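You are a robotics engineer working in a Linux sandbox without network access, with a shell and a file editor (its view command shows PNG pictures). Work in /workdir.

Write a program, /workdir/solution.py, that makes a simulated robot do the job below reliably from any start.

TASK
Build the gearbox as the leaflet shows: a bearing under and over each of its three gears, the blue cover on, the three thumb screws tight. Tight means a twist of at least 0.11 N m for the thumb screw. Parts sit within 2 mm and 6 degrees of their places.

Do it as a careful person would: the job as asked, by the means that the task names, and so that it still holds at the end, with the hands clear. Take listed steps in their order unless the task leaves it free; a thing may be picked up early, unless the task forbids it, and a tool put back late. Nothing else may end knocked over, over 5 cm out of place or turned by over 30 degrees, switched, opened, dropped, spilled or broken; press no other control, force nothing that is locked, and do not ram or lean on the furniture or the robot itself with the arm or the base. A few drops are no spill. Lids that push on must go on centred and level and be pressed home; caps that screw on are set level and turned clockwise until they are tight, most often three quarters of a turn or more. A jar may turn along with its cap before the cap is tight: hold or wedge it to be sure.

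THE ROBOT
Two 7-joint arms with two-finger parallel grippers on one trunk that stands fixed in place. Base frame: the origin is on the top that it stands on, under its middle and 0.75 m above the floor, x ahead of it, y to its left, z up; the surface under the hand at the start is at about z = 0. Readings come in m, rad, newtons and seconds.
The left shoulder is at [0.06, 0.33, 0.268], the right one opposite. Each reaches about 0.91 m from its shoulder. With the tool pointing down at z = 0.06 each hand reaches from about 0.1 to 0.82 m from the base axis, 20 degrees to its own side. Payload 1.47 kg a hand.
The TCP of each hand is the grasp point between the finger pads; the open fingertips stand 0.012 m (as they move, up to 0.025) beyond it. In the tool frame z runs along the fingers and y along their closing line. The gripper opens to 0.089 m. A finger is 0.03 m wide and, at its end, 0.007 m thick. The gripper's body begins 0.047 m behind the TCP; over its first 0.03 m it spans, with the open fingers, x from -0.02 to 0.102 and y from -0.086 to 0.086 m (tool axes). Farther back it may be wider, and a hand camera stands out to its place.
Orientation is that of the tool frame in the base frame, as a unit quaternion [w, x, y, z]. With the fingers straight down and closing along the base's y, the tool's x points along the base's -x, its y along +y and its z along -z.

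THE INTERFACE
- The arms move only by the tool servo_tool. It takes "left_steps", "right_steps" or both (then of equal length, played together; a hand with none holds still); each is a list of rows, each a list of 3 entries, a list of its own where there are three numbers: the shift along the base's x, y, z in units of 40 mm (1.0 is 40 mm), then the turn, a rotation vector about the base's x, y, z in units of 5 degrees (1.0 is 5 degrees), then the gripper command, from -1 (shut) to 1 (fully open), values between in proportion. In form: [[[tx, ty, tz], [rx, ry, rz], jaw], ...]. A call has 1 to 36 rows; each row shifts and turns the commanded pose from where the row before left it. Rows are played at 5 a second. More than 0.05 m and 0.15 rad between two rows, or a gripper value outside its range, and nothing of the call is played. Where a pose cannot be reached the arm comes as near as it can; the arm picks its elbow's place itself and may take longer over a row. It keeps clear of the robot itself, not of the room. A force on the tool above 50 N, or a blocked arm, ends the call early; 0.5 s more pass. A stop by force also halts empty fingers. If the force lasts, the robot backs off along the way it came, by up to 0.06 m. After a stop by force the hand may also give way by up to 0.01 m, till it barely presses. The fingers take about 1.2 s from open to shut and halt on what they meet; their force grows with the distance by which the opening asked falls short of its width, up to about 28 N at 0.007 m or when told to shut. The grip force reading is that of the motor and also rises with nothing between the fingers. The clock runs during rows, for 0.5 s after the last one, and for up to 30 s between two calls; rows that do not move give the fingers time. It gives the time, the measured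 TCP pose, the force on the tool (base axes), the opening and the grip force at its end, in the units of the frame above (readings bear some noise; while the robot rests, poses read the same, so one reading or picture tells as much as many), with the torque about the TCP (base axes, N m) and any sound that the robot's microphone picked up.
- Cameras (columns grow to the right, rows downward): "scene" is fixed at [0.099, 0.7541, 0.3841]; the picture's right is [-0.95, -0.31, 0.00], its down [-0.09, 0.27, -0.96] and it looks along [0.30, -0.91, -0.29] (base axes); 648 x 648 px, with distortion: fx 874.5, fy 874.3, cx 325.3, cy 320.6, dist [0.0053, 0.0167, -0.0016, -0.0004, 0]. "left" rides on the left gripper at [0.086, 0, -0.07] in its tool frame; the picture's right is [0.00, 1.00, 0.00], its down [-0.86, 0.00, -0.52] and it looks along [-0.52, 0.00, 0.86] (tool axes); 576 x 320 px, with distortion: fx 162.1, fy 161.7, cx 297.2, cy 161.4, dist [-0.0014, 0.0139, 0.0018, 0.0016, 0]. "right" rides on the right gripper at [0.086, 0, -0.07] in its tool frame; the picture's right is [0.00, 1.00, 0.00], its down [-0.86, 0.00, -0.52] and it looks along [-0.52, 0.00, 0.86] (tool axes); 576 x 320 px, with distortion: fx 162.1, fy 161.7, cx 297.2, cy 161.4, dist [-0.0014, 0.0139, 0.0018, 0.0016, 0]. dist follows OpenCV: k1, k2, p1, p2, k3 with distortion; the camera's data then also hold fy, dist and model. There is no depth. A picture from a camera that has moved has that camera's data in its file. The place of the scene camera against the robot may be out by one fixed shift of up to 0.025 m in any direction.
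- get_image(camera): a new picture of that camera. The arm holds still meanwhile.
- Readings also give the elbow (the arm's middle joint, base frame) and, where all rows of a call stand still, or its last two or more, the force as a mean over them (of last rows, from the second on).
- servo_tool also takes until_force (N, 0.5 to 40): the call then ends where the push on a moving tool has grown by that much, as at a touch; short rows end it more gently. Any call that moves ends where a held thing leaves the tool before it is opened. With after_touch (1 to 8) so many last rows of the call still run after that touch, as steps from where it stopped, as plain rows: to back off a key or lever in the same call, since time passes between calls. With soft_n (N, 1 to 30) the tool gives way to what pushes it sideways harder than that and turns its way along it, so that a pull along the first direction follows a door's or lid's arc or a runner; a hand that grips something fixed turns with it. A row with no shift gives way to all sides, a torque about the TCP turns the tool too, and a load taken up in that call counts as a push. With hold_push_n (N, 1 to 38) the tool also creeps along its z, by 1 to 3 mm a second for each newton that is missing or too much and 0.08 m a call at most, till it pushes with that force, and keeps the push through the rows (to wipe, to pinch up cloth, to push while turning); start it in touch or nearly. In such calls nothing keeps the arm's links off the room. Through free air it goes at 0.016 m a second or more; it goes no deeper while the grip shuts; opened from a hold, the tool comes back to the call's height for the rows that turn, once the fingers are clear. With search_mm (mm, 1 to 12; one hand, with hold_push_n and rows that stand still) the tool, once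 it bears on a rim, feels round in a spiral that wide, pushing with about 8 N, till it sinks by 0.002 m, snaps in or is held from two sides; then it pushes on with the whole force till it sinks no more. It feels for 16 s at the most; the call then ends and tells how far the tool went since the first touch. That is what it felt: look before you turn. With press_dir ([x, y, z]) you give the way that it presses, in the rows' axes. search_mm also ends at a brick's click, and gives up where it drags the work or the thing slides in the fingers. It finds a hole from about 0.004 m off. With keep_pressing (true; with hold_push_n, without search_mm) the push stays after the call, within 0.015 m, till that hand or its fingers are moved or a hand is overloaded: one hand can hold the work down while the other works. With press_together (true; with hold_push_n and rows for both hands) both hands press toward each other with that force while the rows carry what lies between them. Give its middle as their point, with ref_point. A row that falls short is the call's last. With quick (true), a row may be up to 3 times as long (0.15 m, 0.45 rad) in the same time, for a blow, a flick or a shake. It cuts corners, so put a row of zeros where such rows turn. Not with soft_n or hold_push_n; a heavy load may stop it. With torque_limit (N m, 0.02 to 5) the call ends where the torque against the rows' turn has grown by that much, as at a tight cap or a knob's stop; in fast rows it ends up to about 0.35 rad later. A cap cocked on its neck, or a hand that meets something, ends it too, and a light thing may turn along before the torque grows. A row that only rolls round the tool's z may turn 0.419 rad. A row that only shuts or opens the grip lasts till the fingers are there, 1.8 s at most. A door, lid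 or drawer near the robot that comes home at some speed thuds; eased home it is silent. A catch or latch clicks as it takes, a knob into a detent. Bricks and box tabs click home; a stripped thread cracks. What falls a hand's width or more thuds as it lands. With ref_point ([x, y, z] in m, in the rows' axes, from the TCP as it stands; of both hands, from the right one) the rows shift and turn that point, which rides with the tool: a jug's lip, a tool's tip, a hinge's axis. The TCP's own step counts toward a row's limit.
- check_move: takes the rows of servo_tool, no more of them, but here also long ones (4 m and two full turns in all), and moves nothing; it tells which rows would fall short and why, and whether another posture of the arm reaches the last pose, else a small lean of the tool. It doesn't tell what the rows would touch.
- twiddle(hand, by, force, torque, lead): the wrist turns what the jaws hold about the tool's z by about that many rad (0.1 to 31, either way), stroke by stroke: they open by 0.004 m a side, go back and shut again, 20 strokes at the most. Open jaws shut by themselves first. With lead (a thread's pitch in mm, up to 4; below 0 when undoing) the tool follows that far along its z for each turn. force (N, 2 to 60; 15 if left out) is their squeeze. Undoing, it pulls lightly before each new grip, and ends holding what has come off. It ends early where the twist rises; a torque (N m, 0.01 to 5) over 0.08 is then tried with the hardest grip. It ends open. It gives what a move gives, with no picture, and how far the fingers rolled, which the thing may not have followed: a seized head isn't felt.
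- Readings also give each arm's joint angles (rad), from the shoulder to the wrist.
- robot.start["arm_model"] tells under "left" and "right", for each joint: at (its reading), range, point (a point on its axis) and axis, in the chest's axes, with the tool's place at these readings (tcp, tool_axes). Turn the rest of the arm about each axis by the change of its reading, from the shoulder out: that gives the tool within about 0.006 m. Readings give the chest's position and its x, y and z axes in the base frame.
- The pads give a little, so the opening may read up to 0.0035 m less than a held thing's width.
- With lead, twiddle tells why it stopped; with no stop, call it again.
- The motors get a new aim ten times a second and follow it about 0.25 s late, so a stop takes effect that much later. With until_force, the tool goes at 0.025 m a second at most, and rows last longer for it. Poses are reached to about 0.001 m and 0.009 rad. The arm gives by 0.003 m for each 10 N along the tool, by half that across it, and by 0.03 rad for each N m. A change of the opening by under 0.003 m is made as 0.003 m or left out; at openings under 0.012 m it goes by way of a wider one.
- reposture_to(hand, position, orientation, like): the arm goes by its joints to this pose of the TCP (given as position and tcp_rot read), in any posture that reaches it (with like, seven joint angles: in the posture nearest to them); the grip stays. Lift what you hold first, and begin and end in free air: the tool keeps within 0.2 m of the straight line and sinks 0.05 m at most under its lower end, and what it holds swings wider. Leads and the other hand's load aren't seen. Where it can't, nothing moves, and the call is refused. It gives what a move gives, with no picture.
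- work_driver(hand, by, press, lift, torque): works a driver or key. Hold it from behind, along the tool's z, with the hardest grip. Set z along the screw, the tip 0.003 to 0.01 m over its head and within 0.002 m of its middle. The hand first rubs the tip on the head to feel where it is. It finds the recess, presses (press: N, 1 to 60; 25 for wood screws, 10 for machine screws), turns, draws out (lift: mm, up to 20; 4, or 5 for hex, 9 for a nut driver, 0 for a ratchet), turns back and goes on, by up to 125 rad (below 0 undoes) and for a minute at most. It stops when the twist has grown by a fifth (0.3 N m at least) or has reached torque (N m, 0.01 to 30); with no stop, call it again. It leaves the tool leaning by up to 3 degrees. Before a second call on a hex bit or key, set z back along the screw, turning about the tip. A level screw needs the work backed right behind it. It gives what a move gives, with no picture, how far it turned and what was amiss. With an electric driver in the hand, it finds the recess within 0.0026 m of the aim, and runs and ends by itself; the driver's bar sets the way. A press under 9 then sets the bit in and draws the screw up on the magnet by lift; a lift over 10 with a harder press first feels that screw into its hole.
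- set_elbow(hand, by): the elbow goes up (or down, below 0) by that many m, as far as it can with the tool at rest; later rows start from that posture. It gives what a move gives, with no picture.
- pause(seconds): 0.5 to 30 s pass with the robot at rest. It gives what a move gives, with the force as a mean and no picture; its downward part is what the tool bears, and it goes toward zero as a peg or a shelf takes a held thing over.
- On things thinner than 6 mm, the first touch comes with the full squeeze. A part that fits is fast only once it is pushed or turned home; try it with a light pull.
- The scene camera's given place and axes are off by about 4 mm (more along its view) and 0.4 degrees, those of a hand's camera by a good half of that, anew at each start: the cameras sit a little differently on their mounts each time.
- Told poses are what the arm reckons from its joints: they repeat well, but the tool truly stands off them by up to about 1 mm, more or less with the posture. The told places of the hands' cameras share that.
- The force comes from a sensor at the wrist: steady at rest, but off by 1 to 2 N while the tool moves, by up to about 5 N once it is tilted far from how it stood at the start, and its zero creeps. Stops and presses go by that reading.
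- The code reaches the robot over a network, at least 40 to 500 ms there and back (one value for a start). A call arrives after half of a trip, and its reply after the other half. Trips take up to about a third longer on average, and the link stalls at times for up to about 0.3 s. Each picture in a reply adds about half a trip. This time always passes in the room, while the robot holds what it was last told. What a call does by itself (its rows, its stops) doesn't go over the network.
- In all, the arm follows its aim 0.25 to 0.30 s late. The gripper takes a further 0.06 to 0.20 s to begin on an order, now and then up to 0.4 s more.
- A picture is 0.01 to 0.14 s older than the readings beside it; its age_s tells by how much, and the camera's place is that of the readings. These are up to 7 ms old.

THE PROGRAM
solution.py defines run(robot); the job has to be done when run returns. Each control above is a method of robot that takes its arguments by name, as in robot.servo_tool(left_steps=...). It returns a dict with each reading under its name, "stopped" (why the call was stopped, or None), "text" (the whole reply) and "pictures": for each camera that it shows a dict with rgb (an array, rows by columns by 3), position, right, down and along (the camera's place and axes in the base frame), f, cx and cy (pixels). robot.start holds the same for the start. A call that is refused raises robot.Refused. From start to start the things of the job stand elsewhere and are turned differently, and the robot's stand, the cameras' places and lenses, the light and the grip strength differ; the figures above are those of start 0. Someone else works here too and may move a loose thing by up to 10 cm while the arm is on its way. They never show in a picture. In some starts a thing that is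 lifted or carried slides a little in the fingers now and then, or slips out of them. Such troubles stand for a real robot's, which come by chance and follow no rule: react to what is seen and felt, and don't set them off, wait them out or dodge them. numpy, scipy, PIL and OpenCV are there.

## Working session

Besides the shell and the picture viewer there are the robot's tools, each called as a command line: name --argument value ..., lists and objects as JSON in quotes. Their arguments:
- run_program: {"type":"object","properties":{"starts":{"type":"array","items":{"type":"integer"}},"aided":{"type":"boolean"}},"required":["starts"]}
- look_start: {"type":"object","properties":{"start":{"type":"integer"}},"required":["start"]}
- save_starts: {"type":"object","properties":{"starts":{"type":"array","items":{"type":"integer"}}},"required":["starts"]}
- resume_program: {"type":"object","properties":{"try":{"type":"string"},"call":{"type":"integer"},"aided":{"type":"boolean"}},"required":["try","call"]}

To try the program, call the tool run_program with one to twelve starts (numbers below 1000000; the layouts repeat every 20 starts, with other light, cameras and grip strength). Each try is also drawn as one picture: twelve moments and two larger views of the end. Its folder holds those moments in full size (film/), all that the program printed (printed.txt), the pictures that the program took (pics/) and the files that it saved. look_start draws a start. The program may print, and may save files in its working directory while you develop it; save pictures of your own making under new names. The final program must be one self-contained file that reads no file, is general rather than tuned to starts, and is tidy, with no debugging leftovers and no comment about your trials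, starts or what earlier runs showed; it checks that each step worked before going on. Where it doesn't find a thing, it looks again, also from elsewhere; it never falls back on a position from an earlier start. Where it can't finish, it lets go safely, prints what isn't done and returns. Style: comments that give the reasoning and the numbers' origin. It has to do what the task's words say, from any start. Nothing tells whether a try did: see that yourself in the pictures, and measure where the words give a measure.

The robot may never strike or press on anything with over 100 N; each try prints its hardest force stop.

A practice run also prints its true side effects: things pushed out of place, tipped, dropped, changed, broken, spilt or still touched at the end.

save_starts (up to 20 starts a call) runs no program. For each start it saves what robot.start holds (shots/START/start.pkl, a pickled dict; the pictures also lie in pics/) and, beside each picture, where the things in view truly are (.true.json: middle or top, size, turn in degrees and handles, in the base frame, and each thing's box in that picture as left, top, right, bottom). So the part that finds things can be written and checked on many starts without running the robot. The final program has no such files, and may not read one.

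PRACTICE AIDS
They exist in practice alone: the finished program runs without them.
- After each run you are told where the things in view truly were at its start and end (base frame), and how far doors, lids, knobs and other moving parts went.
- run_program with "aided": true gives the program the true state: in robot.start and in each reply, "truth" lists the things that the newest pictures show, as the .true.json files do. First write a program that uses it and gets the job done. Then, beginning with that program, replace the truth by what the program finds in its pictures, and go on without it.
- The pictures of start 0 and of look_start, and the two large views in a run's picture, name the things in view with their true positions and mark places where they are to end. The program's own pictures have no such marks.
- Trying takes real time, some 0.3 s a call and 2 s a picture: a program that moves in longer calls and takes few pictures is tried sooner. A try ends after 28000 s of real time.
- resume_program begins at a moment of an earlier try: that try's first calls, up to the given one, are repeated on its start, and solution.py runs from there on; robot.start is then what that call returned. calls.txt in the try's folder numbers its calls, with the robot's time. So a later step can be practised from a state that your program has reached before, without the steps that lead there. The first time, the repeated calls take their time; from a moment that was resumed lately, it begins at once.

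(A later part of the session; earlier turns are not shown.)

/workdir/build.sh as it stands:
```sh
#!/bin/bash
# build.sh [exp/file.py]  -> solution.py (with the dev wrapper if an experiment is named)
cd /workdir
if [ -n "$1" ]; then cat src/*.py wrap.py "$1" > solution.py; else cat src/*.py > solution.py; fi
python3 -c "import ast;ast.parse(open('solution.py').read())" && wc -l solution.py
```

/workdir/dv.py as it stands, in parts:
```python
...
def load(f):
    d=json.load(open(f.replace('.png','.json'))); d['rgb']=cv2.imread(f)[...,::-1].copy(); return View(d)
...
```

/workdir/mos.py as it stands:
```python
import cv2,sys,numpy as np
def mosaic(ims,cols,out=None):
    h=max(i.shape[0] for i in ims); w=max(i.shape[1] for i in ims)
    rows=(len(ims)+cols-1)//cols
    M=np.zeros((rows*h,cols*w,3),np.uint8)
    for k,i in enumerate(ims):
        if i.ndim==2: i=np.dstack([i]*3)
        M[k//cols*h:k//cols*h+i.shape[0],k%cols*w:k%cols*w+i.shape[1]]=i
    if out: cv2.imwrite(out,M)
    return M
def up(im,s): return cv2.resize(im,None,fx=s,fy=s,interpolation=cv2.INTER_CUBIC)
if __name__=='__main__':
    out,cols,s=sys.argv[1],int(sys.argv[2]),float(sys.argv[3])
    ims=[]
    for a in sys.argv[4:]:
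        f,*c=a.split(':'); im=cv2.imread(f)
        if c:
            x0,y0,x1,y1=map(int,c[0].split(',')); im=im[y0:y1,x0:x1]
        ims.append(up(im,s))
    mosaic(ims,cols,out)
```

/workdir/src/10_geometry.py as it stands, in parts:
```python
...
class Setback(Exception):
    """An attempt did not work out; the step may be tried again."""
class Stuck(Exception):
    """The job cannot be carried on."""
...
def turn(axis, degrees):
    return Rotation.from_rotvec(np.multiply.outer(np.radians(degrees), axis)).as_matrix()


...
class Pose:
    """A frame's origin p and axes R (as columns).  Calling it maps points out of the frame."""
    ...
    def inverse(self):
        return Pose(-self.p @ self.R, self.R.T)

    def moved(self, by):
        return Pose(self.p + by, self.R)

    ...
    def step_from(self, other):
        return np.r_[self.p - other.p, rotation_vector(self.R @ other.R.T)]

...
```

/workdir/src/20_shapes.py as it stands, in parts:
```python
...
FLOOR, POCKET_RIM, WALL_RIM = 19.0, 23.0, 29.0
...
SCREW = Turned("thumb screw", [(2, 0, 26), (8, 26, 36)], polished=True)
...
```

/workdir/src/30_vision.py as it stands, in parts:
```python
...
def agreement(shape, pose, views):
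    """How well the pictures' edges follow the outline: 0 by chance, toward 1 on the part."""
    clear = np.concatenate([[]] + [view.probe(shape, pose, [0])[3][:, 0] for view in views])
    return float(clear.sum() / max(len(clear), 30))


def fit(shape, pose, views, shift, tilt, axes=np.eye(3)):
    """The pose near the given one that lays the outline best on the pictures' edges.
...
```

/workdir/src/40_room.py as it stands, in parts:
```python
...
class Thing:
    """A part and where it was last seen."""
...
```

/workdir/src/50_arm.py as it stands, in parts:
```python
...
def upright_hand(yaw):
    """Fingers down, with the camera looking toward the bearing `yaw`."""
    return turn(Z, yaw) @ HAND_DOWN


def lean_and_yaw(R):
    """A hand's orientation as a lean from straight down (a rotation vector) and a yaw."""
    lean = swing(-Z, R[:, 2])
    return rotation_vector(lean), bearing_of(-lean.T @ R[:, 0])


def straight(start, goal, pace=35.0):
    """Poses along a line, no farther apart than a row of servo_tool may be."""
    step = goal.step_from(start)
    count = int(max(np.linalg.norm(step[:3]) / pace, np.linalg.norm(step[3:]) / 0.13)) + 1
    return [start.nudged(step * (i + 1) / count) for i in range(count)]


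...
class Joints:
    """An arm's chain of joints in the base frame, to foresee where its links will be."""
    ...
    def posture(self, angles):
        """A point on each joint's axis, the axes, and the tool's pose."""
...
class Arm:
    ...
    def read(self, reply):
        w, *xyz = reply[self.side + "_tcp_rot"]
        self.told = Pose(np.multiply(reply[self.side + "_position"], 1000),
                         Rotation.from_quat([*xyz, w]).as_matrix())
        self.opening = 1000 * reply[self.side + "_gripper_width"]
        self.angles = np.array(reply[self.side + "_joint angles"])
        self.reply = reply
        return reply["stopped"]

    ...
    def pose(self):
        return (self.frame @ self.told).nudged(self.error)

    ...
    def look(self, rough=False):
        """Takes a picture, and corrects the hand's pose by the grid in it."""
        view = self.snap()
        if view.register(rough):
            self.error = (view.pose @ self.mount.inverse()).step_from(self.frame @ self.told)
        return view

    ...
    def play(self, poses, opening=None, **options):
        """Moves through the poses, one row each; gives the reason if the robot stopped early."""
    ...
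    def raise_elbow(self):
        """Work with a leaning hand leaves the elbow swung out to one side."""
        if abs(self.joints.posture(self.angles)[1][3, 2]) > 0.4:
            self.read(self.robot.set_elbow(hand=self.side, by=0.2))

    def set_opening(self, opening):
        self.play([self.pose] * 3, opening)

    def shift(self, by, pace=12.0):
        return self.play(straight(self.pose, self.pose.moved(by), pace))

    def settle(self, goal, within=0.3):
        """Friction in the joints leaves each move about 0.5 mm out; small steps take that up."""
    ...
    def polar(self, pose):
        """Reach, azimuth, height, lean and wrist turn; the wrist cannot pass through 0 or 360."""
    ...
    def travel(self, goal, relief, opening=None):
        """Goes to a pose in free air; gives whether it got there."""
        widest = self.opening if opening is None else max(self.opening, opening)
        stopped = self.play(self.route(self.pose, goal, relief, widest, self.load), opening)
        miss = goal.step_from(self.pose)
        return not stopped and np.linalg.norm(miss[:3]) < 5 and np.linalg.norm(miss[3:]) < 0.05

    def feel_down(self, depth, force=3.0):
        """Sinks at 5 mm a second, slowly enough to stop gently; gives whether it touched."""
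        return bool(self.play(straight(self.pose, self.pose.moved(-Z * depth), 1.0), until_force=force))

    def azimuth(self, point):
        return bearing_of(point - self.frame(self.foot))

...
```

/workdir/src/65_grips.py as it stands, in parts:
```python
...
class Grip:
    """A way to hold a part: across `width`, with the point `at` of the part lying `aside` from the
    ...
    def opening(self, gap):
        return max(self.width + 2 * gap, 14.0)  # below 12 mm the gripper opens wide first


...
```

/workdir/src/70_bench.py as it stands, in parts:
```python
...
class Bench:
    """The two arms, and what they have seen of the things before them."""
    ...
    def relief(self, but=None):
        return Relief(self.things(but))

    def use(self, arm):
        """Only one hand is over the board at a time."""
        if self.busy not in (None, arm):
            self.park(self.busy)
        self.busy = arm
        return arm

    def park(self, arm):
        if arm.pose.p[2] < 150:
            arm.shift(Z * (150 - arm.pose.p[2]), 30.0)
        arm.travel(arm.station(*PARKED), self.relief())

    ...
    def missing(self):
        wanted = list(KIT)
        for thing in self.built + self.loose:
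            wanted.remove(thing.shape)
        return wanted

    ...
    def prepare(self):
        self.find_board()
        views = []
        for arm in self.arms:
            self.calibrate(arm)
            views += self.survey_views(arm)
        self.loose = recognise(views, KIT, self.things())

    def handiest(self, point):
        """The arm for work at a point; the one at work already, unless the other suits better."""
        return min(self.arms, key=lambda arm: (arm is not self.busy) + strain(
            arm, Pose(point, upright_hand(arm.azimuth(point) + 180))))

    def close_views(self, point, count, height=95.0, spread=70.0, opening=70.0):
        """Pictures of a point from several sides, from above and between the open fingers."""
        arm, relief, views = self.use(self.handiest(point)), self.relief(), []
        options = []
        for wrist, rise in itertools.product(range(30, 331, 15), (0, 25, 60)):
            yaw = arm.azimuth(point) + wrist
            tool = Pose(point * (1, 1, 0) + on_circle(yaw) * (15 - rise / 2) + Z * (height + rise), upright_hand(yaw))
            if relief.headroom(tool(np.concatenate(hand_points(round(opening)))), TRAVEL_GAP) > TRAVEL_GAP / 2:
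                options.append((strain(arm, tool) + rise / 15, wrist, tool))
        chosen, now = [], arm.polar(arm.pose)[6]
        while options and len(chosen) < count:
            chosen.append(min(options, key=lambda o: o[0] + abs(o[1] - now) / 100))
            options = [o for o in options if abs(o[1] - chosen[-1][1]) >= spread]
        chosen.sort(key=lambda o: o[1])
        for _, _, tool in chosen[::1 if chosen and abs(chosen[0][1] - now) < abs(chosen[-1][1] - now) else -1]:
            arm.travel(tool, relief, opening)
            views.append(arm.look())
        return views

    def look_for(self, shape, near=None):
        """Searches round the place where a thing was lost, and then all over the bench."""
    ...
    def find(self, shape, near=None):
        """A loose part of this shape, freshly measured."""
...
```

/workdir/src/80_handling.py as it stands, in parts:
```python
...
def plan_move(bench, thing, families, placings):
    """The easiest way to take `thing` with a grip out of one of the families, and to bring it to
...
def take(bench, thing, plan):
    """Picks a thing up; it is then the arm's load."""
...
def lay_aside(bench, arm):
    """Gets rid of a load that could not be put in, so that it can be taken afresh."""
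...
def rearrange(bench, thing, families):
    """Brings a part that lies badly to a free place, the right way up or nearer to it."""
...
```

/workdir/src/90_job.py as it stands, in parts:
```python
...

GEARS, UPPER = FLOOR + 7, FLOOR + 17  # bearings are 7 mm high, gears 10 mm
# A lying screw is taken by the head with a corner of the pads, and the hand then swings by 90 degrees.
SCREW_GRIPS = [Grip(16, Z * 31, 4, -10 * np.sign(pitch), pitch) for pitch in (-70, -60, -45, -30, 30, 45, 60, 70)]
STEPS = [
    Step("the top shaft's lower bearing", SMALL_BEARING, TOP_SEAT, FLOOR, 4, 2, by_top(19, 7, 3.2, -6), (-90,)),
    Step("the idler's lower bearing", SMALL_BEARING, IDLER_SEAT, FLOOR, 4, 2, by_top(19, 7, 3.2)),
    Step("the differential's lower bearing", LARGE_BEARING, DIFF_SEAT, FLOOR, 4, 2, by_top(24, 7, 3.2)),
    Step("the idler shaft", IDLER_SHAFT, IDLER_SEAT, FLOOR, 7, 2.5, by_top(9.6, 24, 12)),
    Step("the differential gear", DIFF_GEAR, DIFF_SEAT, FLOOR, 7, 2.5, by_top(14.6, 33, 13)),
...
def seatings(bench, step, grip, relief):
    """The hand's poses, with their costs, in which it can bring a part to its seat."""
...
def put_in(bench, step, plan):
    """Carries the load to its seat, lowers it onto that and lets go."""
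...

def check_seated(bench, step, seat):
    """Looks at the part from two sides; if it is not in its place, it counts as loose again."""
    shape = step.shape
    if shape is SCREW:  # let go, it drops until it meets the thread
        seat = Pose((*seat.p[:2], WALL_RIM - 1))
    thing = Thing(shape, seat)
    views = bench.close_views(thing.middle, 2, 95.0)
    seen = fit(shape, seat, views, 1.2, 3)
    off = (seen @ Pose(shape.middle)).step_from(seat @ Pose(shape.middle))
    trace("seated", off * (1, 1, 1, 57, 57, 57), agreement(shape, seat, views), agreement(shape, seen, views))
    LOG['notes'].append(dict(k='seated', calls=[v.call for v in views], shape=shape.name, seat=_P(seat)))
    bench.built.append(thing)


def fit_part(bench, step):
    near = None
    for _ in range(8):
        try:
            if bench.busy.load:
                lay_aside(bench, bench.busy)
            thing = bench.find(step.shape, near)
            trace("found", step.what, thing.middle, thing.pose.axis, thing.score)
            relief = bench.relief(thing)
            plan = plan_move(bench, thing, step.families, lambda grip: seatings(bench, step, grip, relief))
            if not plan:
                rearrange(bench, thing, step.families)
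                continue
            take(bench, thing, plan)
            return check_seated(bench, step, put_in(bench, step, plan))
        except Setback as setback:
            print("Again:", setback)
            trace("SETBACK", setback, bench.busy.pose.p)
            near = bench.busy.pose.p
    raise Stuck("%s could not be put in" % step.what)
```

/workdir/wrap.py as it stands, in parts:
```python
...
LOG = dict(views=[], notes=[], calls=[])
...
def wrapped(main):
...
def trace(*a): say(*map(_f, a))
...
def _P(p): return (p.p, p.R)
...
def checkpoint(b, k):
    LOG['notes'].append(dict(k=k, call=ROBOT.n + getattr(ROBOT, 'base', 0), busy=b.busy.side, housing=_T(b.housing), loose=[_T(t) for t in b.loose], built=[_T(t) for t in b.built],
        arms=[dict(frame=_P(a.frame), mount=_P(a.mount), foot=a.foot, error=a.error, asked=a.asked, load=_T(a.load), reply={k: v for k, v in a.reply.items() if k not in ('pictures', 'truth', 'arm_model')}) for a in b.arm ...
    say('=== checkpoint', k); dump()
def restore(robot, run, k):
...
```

```bash
cd /workdir && cut -c1-900 runs/015_start1/trace.txt
```

```text
#444 t736 screw [ 0.5  65.17 25.78] 0.41 arm [  0.58  65.34 100.45] [-0. -0.]/150 26.0 [-0.4  -0.34  1.01  2.64  0.44  0.74 -0.28]
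#449 t744 screw [ 0.54 65.5  26.2 ] 0.49 arm [ 0.71 65.14 79.45] [0. 0.]/150 26.0 [-0.46 -0.26  1.08  2.66  0.38  0.65 -0.23]
   #450 twiddle: fingers rolled: 12.008 | strokes: 5
#450 t784 {'stopped': None, 'time': 784.4, 'left_position': [0.3503, 0.1411, 0.0788], 'left_tcp_rot': [0.001, -0.016, 1.0, -0.003], 'left_force': [-0.1, 0.1, 0.3], 'left_mean force': [0.04, 0.2, 0.14], 'left_torque': [-0.01, -0.03, 0.01], 'left_gripper_width': 0.0248, 'left_grip_force': 0.1, 'left_joint angles': [0.314, -0.138, 0.269, 2.679, 0.072, 0.592, -2.59], 'left_elbow': [0.0649, 0.314, 0.565], 'fingers rolled': 12.008, 'strokes': 5}
#451 t784 screw [ 0.5  66.44 24.5 ] 0.51 arm [ 0.6  66.23 78.74] [-0. -0.]/2 24.8 [ 0.31 -0.14  0.27  2.68  0.07  0.59 -2.59]
   #452 twiddle: fingers rolled: 15.882 | strokes: 6
#452 t845 {'stopped': None, 'time': 844.7, 'left_position': [0.3506, 0.1411, 0.0763], 'left_tcp_rot': [-0.004, 0.075, 0.997, -0.001], 'left_force': [-0.5, 0.1, 0.2], 'left_mean force': [-0.48, 0.21, 0.23], 'left_torque': [-0.02, -0.09, 0.01], 'left_gripper_width': 0.0248, 'left_grip_force': 0.0, 'left_joint angles': [0.494, -0.12, 0.082, 2.67, 0.026, 0.597, -2.738], 'left_elbow': [0.0729, 0.3179, 0.565], 'fingers rolled': 15.882, 'strokes': 6}
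#453 t845 screw [ 0.55 66.59 22.77] 0.5 arm [ 0.94 66.21 76.34] [-0.  0.]/-9 24.8 [ 0.49 -0.12  0.08  2.67  0.03  0.6  -2.74]
   #454 twiddle: fingers rolled: 10.105 | strokes: 6 | stopped: the twist at the wrist rose to the torque asked for
#454 t901 {'stopped': 'the twist at the wrist rose to the torque asked for', 'time': 900.6, 'left_position': [0.3508, 0.1417, 0.0737], 'left_tcp_rot': [0.002, 0.998, -0.064, 0.002], 'left_force': [-0.2, 0.3, 0.3], 'left_mean force': [-0.17, 0.34, 0.29], 'left_torque': [-0.05, -0.05, 0.01], 'left_gripper_width': 0.0248, 'left_grip_force': 0.1, 'left_joint angles': [0.267, -0.124, 0.316, 2.683, 0.073, 0.574, 0.393], 'left_elbow': [0.069, 0.3109, 0.565], 'fingers rolled': 10.105, 'strokes': 6}
#455 t901 screw [ 0.7  66.81 19.88] 0.46 arm [ 1.28 66.59 73.69] [-0. -0.]/173 24.8 [ 0.27 -0.12  0.32  2.68  0.07  0.57  0.39]
#462 t912 final [ 1.73 66.62 20.45] [ 0.01 -0.01  1.  ] 0.46
```

```bash
cd /workdir && python3 - <<'E'
import json
for t in json.load(open('shots/1/pics/000_scene.true.json'))['things']:
    if t['name'] in('thumb screw','gearbox cover','lower gearbox half'): print(t)
E
cat > exp/twid.py <<'E'
def main(robot):
    b=restore(robot,'012_start1',12)
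    screw=b.built[-1]; screw.pose.p[2]=26
    arm=b.use(b.handiest(screw.middle)); arm.raise_elbow()
    grip=Grip(16,Z*36,7)
    tool=min((grip.tool(screw.pose,s) for s in range(0,360,15)),key=lambda t:abs(arm.polar(t)[6]-180))
    arm.travel(tool.moved(Z*20),b.relief(),26.0)
    def see():
        v=arm.look(); s=fit(SCREW,screw.pose,[v],(0.7,0.7,2.5),0); trace('screw',s.p,agreement(SCREW,s,[v]),'arm',arm.pose.p,lean_and_yaw(arm.pose.R),arm.opening,arm.angles); return s
    screw.pose=Pose((*see().p[:2],26)); tool=Pose((*screw.pose.p[:2],tool.p[2]),tool.R)
    arm.settle(tool.moved(Z*12),0.4); arm.feel_down(12); arm.settle(tool,0.3)
    see()
    n=0
    for i in range(6):
        r=robot.twiddle(hand=arm.side,by=31.0,force=15,torque=0.15,lead=1.0); arm.read(r)
        trace(r['left_force'],r['left_torque'])
        screw.pose=see()
        n+=bool(r['stopped'])
        if n==2: break
    # twist against angle
    tool=min((grip.tool(screw.pose,s) for s in range(0,360,5)),key=lambda t:abs(arm.polar(t)[6]-220))
    arm.play(straight(arm.pose,tool)); arm.look(); arm.settle(tool,0.3)
    arm.set_opening(0); trace('grip',arm.opening,arm.reply['left_force'],arm.reply['left_torque'])
    for i in range(40):
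        d=-1 if i<5 else -3
        p=arm.pose; r=robot.servo_tool(left_steps=[[[0,0,0],[0,0,d/5],-1]]); arm.read(r)
        trace(i,lean_and_yaw(arm.pose.R),r['left_force'],r['left_torque'],arm.opening)
        if abs(r['left_torque'][2])>0.6: break
    arm.set_opening(26); see()
    arm.shift(Z*30)
run=wrapped(main)
E
./build.sh exp/twid.py
```

```text
{'name': 'gearbox cover', 'centre': [0.422, -0.089, 0.032], 'size': [0.132, 0.079, 0.032], 'yaw': -90.0, 'tilt': 0, 'foot_top_z': [0.016, 0.048], 'box': [456, 237, 531, 295]}
{'name': 'thumb screw', 'centre': [0.132, 0.257, 0.008], 'size': [0.016, 0.016, 0.036], 'yaw': 55.0, 'tilt': 90, 'foot_top_z': [-0.003, 0.019], 'box': [514, 547, 526, 565]}
{'name': 'thumb screw', 'centre': [0.452, 0.273, 0.024], 'size': [0.016, 0.016, 0.036], 'yaw': 69.0, 'tilt': 90, 'foot_top_z': [0.016, 0.032], 'box': [265, 385, 296, 408]}
{'name': 'thumb screw', 'centre': [0.457, 0.195, 0.024], 'size': [0.016, 0.016, 0.036], 'yaw': -135.0, 'tilt': 90, 'foot_top_z': [0.016, 0.032], 'box': [307, 356, 339, 371]}
{'name': 'lower gearbox half', 'centre': [0.35, 0.081, 0.023], 'size': [0.132, 0.079, 0.013], 'yaw': -90.0, 'tilt': 0, 'foot_top_z': [0.016, 0.029], 'box': [418, 322, 503, 391]}
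1666 solution.py
```

resume_program --try "012_start1" --call 442

```text
start 1: the program ran to its end; ended at 1094 s after 68 calls; force stops 0; side effects: none; picture: runs/016_start1/film.png
truly, at the start (base frame, m): large bearing middle [0.265, 0.205, 0.028], turned -90.0 degrees; large bearing middle [0.265, 0.265, 0.028], turned -90.0 degrees; small bearing middle [0.265, -0.05, 0.028], turned -90.0 degrees; small bearing middle [0.265, -0.1, 0.028], turned -90.0 degrees; small bearing middle [0.325, -0.05, 0.028], turned -90.0 degrees; small bearing middle [0.325, -0.1, 0.028], turned -90.0 degrees; differential gear middle [0.268, 0.328, 0.033], turned -26.0 degrees; idler shaft middle [0.217, 0.066, 0.028], turned -162.0 degrees; idler gear middle [0.218, 0.19, 0.021], turned -121.0 degrees; top shaft middle [0.351, 0.358, 0.022], turned -177.0 degrees; gearbox cover middle [0.422, -0.089, 0.032], turned -90.0 degrees; thumb screw middle [0.132, 0.257, 0.008], turned 55.0 degrees; thumb screw middle [0.452, 0.273, 0.024], turned 69.0 degrees; thumb screw middle [0.457, 0.195, 0.024], turned -135.0 degrees; lower gearbox half middle [0.35, 0.081, 0.023], turned -90.0 degrees; gearbox parts board middle [0.35, 0.075, 0.015], turned -90.0 degrees
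truly, at the end (base frame, m): small bearing middle [0.347, 0.041, 0.039], turned -93.0 degrees; differential gear middle [0.35, 0.104, 0.036], turned -43.0 degrees; top shaft middle [0.347, 0.041, 0.042], turned 136.0 degrees; gearbox cover middle [0.348, 0.082, 0.045], turned -93.0 degrees; thumb screw middle [0.132, 0.257, 0.008], turned 55.0 degrees; thumb screw middle [0.453, 0.273, 0.024], turned -5.0 degrees; thumb screw middle [0.351, 0.142, 0.04], turned 64.0 degrees; lower gearbox half middle [0.349, 0.082, 0.023], turned -92.0 degrees; gearbox parts board middle [0.35, 0.075, 0.015], turned -90.0 degrees; gearbox leaflet middle [0.626, 0.08, 0.133], turned -91.0 degrees; copper grease tub middle [0.595, -0.535, 0.015], turned -100.0 degrees; gear grease tub middle [0.61, -0.47, 0.015], turned -85.0 degrees
calls 68 sim 1094.0 wall 1342 cpu 3 {'servo_tool': 211, 'get_image': 7, 'twiddle': 1122}
```

```bash
cd /workdir && cut -c1-200 runs/016_start1/trace.txt
```

```text
#444 t736 screw [ 0.55 65.36 25.93] 0.44 arm [ 0.89 64.87 99.95] [0. 0.]/150 26.0 [-0.41 -0.34  1.02  2.63  0.43  0.74 -0.27]
#448 t742 screw [-0.12 64.94 25.86] 0.48 arm [ 0.67 65.44 79.71] [0. 0.]/150 26.0 [-0.45 -0.26  1.07  2.66  0.38  0.65 -0.23]
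   #449 twiddle: fingers rolled: 18.326 | strokes: 7
#449 t805 [0.1, 0.4, 0.5] [-0.06, 0.0, 0.01]
#450 t805 screw [ 0.44 66.14 23.78] 0.49 arm [-0.04 66.8  76.83] [-0. -1.]/-1 24.8 [ 0.41 -0.14  0.18  2.69  0.04  0.57 -2.6 ]
   #451 twiddle: fingers rolled: 15.882 | strokes: 6
#451 t865 [0.2, 0.2, 0.3] [-0.04, 0.01, 0.01]
#452 t865 screw [ 0.72 66.48 21.77] 0.44 arm [ 0.33 67.28 74.53] [-1. -1.]/-12 24.5 [ 0.53 -0.14  0.04  2.71  0.01  0.54 -2.78]
   #453 twiddle: fingers rolled: 8.36 | strokes: 8
#453 t936 [-0.3, 0.1, 0.2] [-0.02, -0.06, 0.01]
#454 t936 screw [ 0.31 66.81 19.64] 0.47 arm [ 0.95 66.93 72.35] [-0. -1.]/-154 24.5 [ 0.2  -0.13  0.39  2.7   0.08  0.55  0.97]
   #455 twiddle: fingers rolled: 0.925 | strokes: 2 | stopped: the twist at the wrist rose to the torque asked for
#455 t952 [-0.1, 0.2, 0.5] [-0.04, -0.04, 0.01]
#456 t952 screw [ 0.05 66.97 19.92] 0.42 arm [ 0.82 67.09 71.95] [-0. -1.]/148 24.5 [ 0.29 -0.13  0.29  2.7   0.06  0.55 -0.02]
   #457 twiddle: fingers rolled: 14.853 | strokes: 8
#457 t1030 [0.3, 0.2, 0.2] [-0.03, 0.01, 0.01]
#458 t1030 screw [ 0.94 66.5  21.34] 0.32 arm [ 0.84 66.95 71.85] [ 0. -1.]/77 24.8 [ 0.41 -0.12  0.17  2.69  0.    0.55 -1.22]
   #459 twiddle: fingers rolled: 0.279 | strokes: 2 | stopped: the twist at the wrist rose to the torque asked for
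#459 t1044 [0.3, 0.8, 0.2] [-0.12, 0.03, 0.02]
#460 t1044 screw [ 0.88 66.72 21.64] 0.35 arm [ 0.9  66.91 72.09] [ 0. -1.]/52 24.8 [ 0.45 -0.12  0.14  2.69  0.    0.56 -1.65]
#467 t1055 grip 16.0 [0.1, 2.6, 0.2] [-0.04, 0.04, 0.05]
#468 t1056 0 [-0. -0.]/-176 [-0.1, 1.0, 0.1] [-0.04, 0.01, 0.13] 16.0
#469 t1057 1 [-0. -0.]/-177 [0.1, 0.7, 0.0] [-0.05, 0.0, 0.13] 16.0
#470 t1058 2 [-0. -0.]/-178 [0.3, 0.2, 0.2] [-0.02, 0.0, 0.11] 16.0
#471 t1059 3 [-0. -0.]/-179 [0.2, 0.3, 0.0] [-0.05, -0.02, 0.13] 16.0
#472 t1060 4 [-0. -0.]/-180 [-0.3, 0.0, 0.0] [-0.06, -0.03, 0.1] 16.0
#473 t1060 5 [-0. -0.]/177 [0.6, 0.0, 0.2] [-0.02, 0.04, 0.09] 16.0
#474 t1061 6 [-0. -0.]/174 [0.2, 0.2, 0.2] [-0.05, -0.01, 0.08] 16.0
#475 t1062 7 [-0. -0.]/171 [0.5, 0.2, 0.3] [-0.03, 0.03, 0.1] 15.6
#476 t1063 8 [-0. -0.]/168 [1.8, 2.1, 0.2] [0.07, -0.05, 0.11] 15.6
#477 t1064 9 [-0.  0.]/165 [0.1, 0.8, 0.3] [-0.01, -0.05, 0.13] 15.6
#478 t1065 10 [-0.  0.]/162 [0.2, 0.6, 0.2] [-0.06, -0.01, 0.17] 16.0
#479 t1066 11 [-0.  0.]/159 [0.3, 0.0, 0.2] [-0.02, 0.03, 0.15] 16.0
#480 t1066 12 [-0.  0.]/156 [-0.5, 0.6, 0.5] [-0.08, 0.01, 0.12] 16.0
#481 t1067 13 [-0.  0.]/153 [-0.6, 0.9, 0.2] [-0.06, 0.0, 0.09] 16.0
#482 t1068 14 [-0.  0.]/150 [1.6, 2.7, 0.3] [-0.01, -0.03, 0.07] 16.0
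#483 t1069 15 [-0.  0.]/147 [1.8, 2.9, 0.5] [-0.01, -0.03, 0.12] 15.6
#484 t1070 16 [-0.  0.]/144 [-0.4, 2.0, 0.7] [-0.01, -0.08, 0.14] 15.6
#485 t1071 17 [0. 0.]/141 [0.4, 4.7, 1.1] [0.07, 0.0, 0.16] 16.0
#486 t1072 18 [-0.  0.]/138 [0.6, 4.3, 1.5] [0.12, -0.02, 0.11] 16.0
#487 t1073 19 [-0.  0.]/135 [1.9, 2.9, 0.2] [0.03, -0.01, 0.12] 16.0
#488 t1074 20 [-0.  0.]/132 [1.6, 3.4, 0.6] [-0.02, -0.07, 0.11] 16.0
#489 t1075 21 [-0.  0.]/129 [1.6, 2.9, 0.4] [-0.07, -0.05, 0.1] 16.0
#490 t1076 22 [-0.  0.]/126 [0.9, 3.9, 0.6] [0.05, -0.05, 0.09] 16.0
#491 t1077 23 [-0.  0.]/123 [2.2, 3.4, 0.2] [0.08, -0.15, 0.09] 15.6
#492 t1078 24 [-0.  0.]/120 [2.5, 3.0, 0.2] [0.02, -0.05, 0.15] 15.6
#493 t1078 25 [ 0. -0.]/117 [2.2, 3.0, 0.4] [0.01, -0.06, 0.17] 16.0
#494 t1079 26 [-0. -0.]/114 [2.3, 2.6, 0.3] [0.02, -0.06, 0.14] 16.0
#495 t1080 27 [-0. -0.]/111 [2.6, 2.2, 0.5] [-0.01, -0.03, 0.13] 16.0
#496 t1081 28 [-0.  0.]/108 [3.0, 1.3, 0.5] [-0.02, -0.04, 0.11] 16.0
#497 t1082 29 [-0.  0.]/105 [2.5, 2.2, -0.2] [-0.01, -0.04, 0.09] 16.0
#498 t1083 30 [-0. -0.]/102 [2.3, -0.6, 0.1] [-0.09, -0.07, 0.09] 16.0
#499 t1084 31 [-0.  0.]/99 [2.7, 2.0, 0.4] [0.02, -0.11, 0.11] 15.6
#500 t1084 32 [-0. -0.]/96 [2.8, 1.6, 0.1] [0.0, -0.07, 0.14] 15.6
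#501 t1085 33 [-0. -0.]/93 [1.1, 1.1, 0.5] [-0.07, -0.01, 0.17] 16.0
#502 t1086 34 [ 0. -0.]/90 [2.7, 1.2, 0.3] [0.02, -0.02, 0.12] 16.0
#503 t1087 35 [-0.  0.]/87 [1.0, 0.4, 0.2] [-0.03, -0.07, 0.13] 16.0
#504 t1088 36 [0. 0.]/84 [2.6, 2.0, 0.5] [0.02, -0.03, 0.12] 16.0
#505 t1089 37 [0. 0.]/81 [2.5, 1.9, 0.3] [-0.02, -0.05, 0.08] 16.0
#506 t1090 38 [0. 0.]/78 [0.6, 0.4, 0.2] [-0.06, -0.04, 0.13] 15.6
#507 t1091 39 [0. 0.]/75 [0.1, 0.3, 0.4] [-0.06, -0.04, 0.14] 15.6
#509 t1092 screw [ 1.49 66.52 21.04] 0.32 arm [ 1.13 66.65 75.91] [0. 0.]/75 25.7 [ 0.42 -0.12  0.16  2.67  0.03  0.59 -1.28]
```

```bash
cd /workdir && python3 - <<'E'
import pickle,numpy as np
for r in ['012_start0','012_start1','012_start2','012_start3']:
    C=pickle.load(open(f'runs/{r}/log.pkl','rb'))['calls']
    for side in('left','right'):
        T=[];G=[]
        for c in C:
            o=c['out']
            if c['name']=='servo_tool' and side+'_steps' in c['kw']:
                q=o[side+'_tcp_rot']
                if o[side+'_position'][2]>0.09 and abs(q[0])+abs(q[3])<0.03: T.append(o[side+'_torque'])
                if c['kw'][side+'_steps'][-1][2]==-1 and o[side+'_gripper_width']>0.008: G.append(o[side+'_grip_force'])
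        T=np.array(T)
        if len(T): print(r,side,len(T),T.mean(0).round(3),T.std(0).round(3),np.unique(T[:,2],return_counts=True),'grip',np.percentile(G,[10,50,90]) if G else '')
E
```

```text
Traceback (most recent call last):
  File "<stdin>", line 3, in <module>
KeyError: 'calls'
```

```bash
cd /workdir && python3 - <<'E'
import pickle,numpy as np
for r in ['013_start0','014_start0','014_start2','015_start1','016_start1']:
    C=pickle.load(open(f'runs/{r}/log.pkl','rb')).get('calls',[])
    for side in('left','right'):
        T=[];G=[]
        for c in C:
            o=c['out']
            if c['name']=='servo_tool' and side+'_steps' in c['kw']:
                q=o[side+'_tcp_rot']
                if o[side+'_position'][2]>0.09 and abs(q[0])+abs(q[3])<0.03: T.append(o[side+'_torque'])
                if c['kw'][side+'_steps'][-1][2]==-1 and o[side+'_gripper_width']>0.008: G.append(o[side+'_grip_force'])
        T=np.array(T)
        if len(T): print(r,side,len(T),T.mean(0).round(3),T.std(0).round(3),np.unique(T[:,2],return_counts=True),'grip',np.percentile(G,[10,50,90]) if G else '')
C=pickle.load(open(f'runs/016_start1/log.pkl','rb'))['calls']
print([c['out']['left_torque'] for c in C[-3:]], C[-5]['out'].keys())
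E
```

```text
Traceback (most recent call last):
  File "<stdin>", line 3, in <module>
FileNotFoundError: [Errno 2] No such file or directory: 'runs/013_start0/log.pkl'
```

```bash
cd /workdir && python3 - <<'E'
import pickle,numpy as np
for r in ['014_start0','014_start2','015_start1','016_start1']:
    C=pickle.load(open(f'runs/{r}/log.pkl','rb')).get('calls',[])
    for side in('left','right'):
        T=[];G=[]
        for c in C:
            o=c['out']
            if c['name']=='servo_tool' and side+'_steps' in c['kw']:
                q=o[side+'_tcp_rot']
                if o[side+'_position'][2]>0.09 and abs(q[0])+abs(q[3])<0.03: T.append(o[side+'_torque'])
                if c['kw'][side+'_steps'][-1][2]==-1 and o[side+'_gripper_width']>0.008: G.append(o[side+'_grip_force'])
        T=np.array(T)
        if len(T): print(r,side,len(T),T.mean(0).round(3),T.std(0).round(3),np.unique(T[:,2],return_counts=True),'grip',np.percentile(G,[10,50,90]) if G else '')
C=pickle.load(open(f'runs/016_start1/log.pkl','rb'))['calls']
print([c['out']['left_torque'] for c in C[-3:]], C[-5]['out'].keys())
E
```

```text
014_start0 left 30 [ 0.005 -0.056 -0.003] [0.039 0.027 0.006] (array([-0.02, -0.01,  0.  ,  0.01]), array([ 1, 10, 17,  2])) grip 
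014_start0 right 2 [-0.04   0.015 -0.005] [0.01  0.005 0.005] (array([-0.01,  0.  ]), array([1, 1])) grip 
014_start2 left 17 [-0.012  0.026 -0.001] [0.017 0.034 0.006] (array([-0.01,  0.  ,  0.01]), array([ 4, 10,  3])) grip 
014_start2 right 2 [-0.045  0.11   0.   ] [0.005 0.01  0.   ] (array([0.]), array([2])) grip 
015_start1 left 7 [-0.043 -0.039  0.01 ] [0.015 0.024 0.   ] (array([0.01]), array([7])) grip 
016_start1 left 3 [-0.06   0.017  0.01 ] [0.016 0.017 0.   ] (array([0.01]), array([3])) grip [27.5 27.9 28.3]
[[-0.06, -0.04, 0.14], [-0.05, -0.01, 0.01], [-0.08, 0.04, 0.01]] dict_keys(['stopped', 'time', 'left_position', 'left_tcp_rot', 'left_force', 'left_torque', 'left_gripper_width', 'left_grip_force', 'left_joint angles', 'left_elbow', 'right_position', 'right_tcp_rot', 'right_force', 'right_torque', 'right_gripper_width', 'right_grip_force', 'right_joint angles', 'right_elbow', "left joints allow a turn about the tool's z of", 'chest position', 'chest axes'])
```

```bash
cd /workdir && python3 - <<'E'
import re
p='src/90_job.py'; s=open(p).read()
i=s.index('def check_seated')
s=s[:i]+'''def check_seated(bench, step, seat):
    """Looks at the part from two sides; if it is not in its place, it counts as loose again."""
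    shape = step.shape
    if shape is SCREW:  # let go, it drops until it meets the thread
        seat = Pose((*seat.p[:2], SCREW_LOOSE))
    thing = Thing(shape, seat)
    views = bench.close_views(thing.middle, 2, 95.0)
    seen = fit(shape, seat, views, 1.2, 3)
    off = (seen @ Pose(shape.middle)).step_from(seat @ Pose(shape.middle))
    trace("seated", shape.name, off * (1, 1, 1, 57, 57, 57), agreement(shape, seat, views), agreement(shape, seen, views))
    LOG['notes'].append(dict(k='seated', calls=[v.call for v in views], shape=shape.name, seat=_P(seat)))
    bench.built.append(thing)


def fit_part(bench, step):
    near = None
    for _ in range(8):
        try:
            if bench.busy.load:
                lay_aside(bench, bench.busy)
            thing = bench.find(step.shape, near)
            trace("found", step.what, thing.middle, thing.pose.axis, thing.score)
            relief = bench.relief(thing)
            plan = plan_move(bench, thing, step.families, lambda grip: seatings(bench, step, grip, relief))
            if not plan:
                rearrange(bench, thing, step.families)
                continue
            take(bench, thing, plan)
            return check_seated(bench, step, put_in(bench, step, plan))
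        except Setback as setback:
            print("Again:", setback)
            trace("SETBACK", setback, bench.busy.pose.p)
            near = bench.busy.pose.p
    raise Stuck("%s could not be put in" % step.what)


HEAD_GRIP = Grip(16, Z * 36, 7)


def straddle(bench, arm, screw):
    """Measures a screw that stands in its hole, and sets the open fingers round its head with
    the wrist in the middle of its range."""
    def hand():
        return Pose(HEAD_GRIP.tool(screw.pose).p, upright_hand(arm.azimuth(screw.middle) + 200))

    if not arm.travel(hand().moved(Z * 14), bench.relief(), HEAD_GRIP.opening(4.5)):
        raise Setback("the hand did not get to the screw")
    view = arm.look()
    screw.pose = fit(SCREW, screw.pose, [view], (0.7, 0.7, 2), 0)
    screw.pose.p[2] = np.clip(screw.pose.p[2], SCREW_HOME, SCREW_LOOSE + 2)
    trace("screw", screw.pose.p, agreement(SCREW, screw.pose, [view]), view.registered)
    arm.settle(hand().moved(Z * 10), 0.4)
    if arm.feel_down(10):
        raise Setback("the fingers met something beside the screw")
    arm.settle(hand(), 0.4)


def try_twist(arm):
    """Turns the head clockwise with the hardest grip; gives the highest twist read at rest.
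    The pads begin to slip at about 0.15 N m, and then ride over a corner every 22 degrees."""
    zero, most = arm.twist, 0.0
    arm.set_opening(0)
    seen = []
    for step in range(25):
        arm.play([Pose(arm.pose.p, turn(Z, -3) @ arm.pose.R)])
        most = max(most, arm.twist - zero)
        seen.append(arm.twist)
        if most > TIGHT + 0.025 or (step >= 2 and most < 0.035):
            break
    trace("twist", zero, seen, arm.opening, arm.reply[arm.side + "_grip_force"], arm.reply[arm.side + "_force"])
    arm.set_opening(HEAD_GRIP.opening(4.5))
    return most


def tighten(bench, screw):
    arm = bench.use(bench.handiest(screw.middle))
    for _ in range(8):
        try:
            straddle(bench, arm, screw)
            if try_twist(arm) > TIGHT + 0.005:
                return
            arm.read(arm.robot.twiddle(hand=arm.side, by=31.0, torque=TIGHT, lead=PITCH))
        except Setback as setback:
            print("Again:", setback)
            trace("SETBACK", setback, bench.busy.pose.p)
    raise Stuck("a screw does not come tight")
'''
s=s.replace('''GEARS, UPPER = FLOOR + 7, FLOOR + 17  # bearings are 7 mm high, gears 10 mm
''','''GEARS, UPPER = FLOOR + 7, FLOOR + 17  # bearings are 7 mm high, gears 10 mm
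SCREW_LOOSE, SCREW_HOME = 26.0, 21.5   # a screw's tip on the thread's start, and screwed home
PITCH, TIGHT = 0.7, 0.11               # an M4 thread; the twist in N m that the task asks for
''')
open(p,'w').write(s)

p='src/50_arm.py'; s=open(p).read()
s=s.replace('''        self.angles = np.array(reply[self.side + "_joint angles"])
''','''        self.angles = np.array(reply[self.side + "_joint angles"])
        self.twist = reply[self.side + "_torque"][2]  # against a clockwise turn, seen from above
''')
open(p,'w').write(s)

p='src/70_bench.py'; s=open(p).read()
s=s.replace('''        arm, relief, views = self.use(self.handiest(point)), self.relief(), []
        options = []
''','''        arm, relief, views = self.use(self.handiest(point)), self.relief(), []
        options = []
''')
s=s.replace('''            arm.travel(tool, relief, opening)
            views.append(arm.look())
        return views
''','''            arm.travel(tool, relief, opening)
            arm.raise_elbow()
            views.append(arm.look())
        return views
''')
open(p,'w').write(s)
E
cat > exp/parts.py <<'E'
def main(robot):
    b=Bench(robot); b.prepare()
    for t in b.loose:
        if 'bearing' not in t.shape.name: trace(t.shape.name,t.middle+b.arms[0].frame.inverse().p,t.pose.axis,t.score)
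    trace('MISSING',[s.name for s in b.missing()])
    for k,step in enumerate(STEPS):
        checkpoint(b,k); fit_part(b,step)
    for k,t in enumerate(b.built[-3:]):
        checkpoint(b,14+k); tighten(b,t)
    checkpoint(b,17)
    b.park(b.busy)
run=wrapped(main)
E
./build.sh exp/parts.py; python3 - <<'E'
import sys; sys.path.insert(0,'/workdir')
import pickle,numpy as np
exec(open('/workdir/dev.py').read())
st=pickle.load(open('/workdir/shots/0/start.pkl','rb'))
J=Joints(st,'left')
for r in ['014_start0','014_start2','016_start1']:
    C=pickle.load(open(f'/workdir/runs/{r}/log.pkl','rb'))['calls']
    print(r,[ (round(J.posture(np.array(c['out']['left_joint angles']))[1][3,2],2), c['out']['left_elbow'][2]) for c in C[::3] if 'left_joint angles' in c['out']][:25])
E
```

```text
1703 solution.py
014_start0 [(np.float64(-0.22), 0.5409), (np.float64(-0.12), 0.5462), (np.float64(0.03), 0.5571), (np.float64(0.08), 0.5651), (np.float64(-0.03), 0.5649), (np.float64(0.06), 0.552), (np.float64(0.13), 0.5621), (np.float64(-0.12), 0.5351), (np.float64(0.01), 0.555), (np.float64(0.05), 0.5649), (np.float64(-0.07), 0.5519), (np.float64(0.07), 0.5279), (np.float64(0.15), 0.5498), (np.float64(-0.65), 0.488), (np.float64(-0.07), 0.5162), (np.float64(0.16), 0.5021), (np.float64(0.22), 0.488)]
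014_start2 [(np.float64(-0.28), 0.553), (np.float64(-0.23), 0.5479), (np.float64(-0.02), 0.566), (np.float64(-0.0), 0.5659), (np.float64(-0.01), 0.5489), (np.float64(-0.09), 0.5601), (np.float64(-0.19), 0.5519), (np.float64(0.05), 0.565), (np.float64(-0.07), 0.5561), (np.float64(-0.11), 0.545), (np.float64(-0.27), 0.5359), (np.float64(-0.2), 0.5061)]
016_start1 [(np.float64(0.28), 0.5539), (np.float64(0.22), 0.5579), (np.float64(0.05), 0.565), (np.float64(0.02), 0.5652), (np.float64(0.04), 0.5648), (np.float64(0.04), 0.5651), (np.float64(0.04), 0.5651), (np.float64(0.04), 0.565), (np.float64(0.04), 0.5649), (np.float64(0.03), 0.565), (np.float64(0.03), 0.5651), (np.float64(0.03), 0.5651), (np.float64(0.03), 0.565), (np.float64(0.03), 0.5651), (np.float64(0.03), 0.565), (np.float64(0.02), 0.565), (np.float64(0.02), 0.5649), (np.float64(0.02), 0.5651), (np.float64(0.02), 0.565), (np.float64(0.03), 0.5651)]
```

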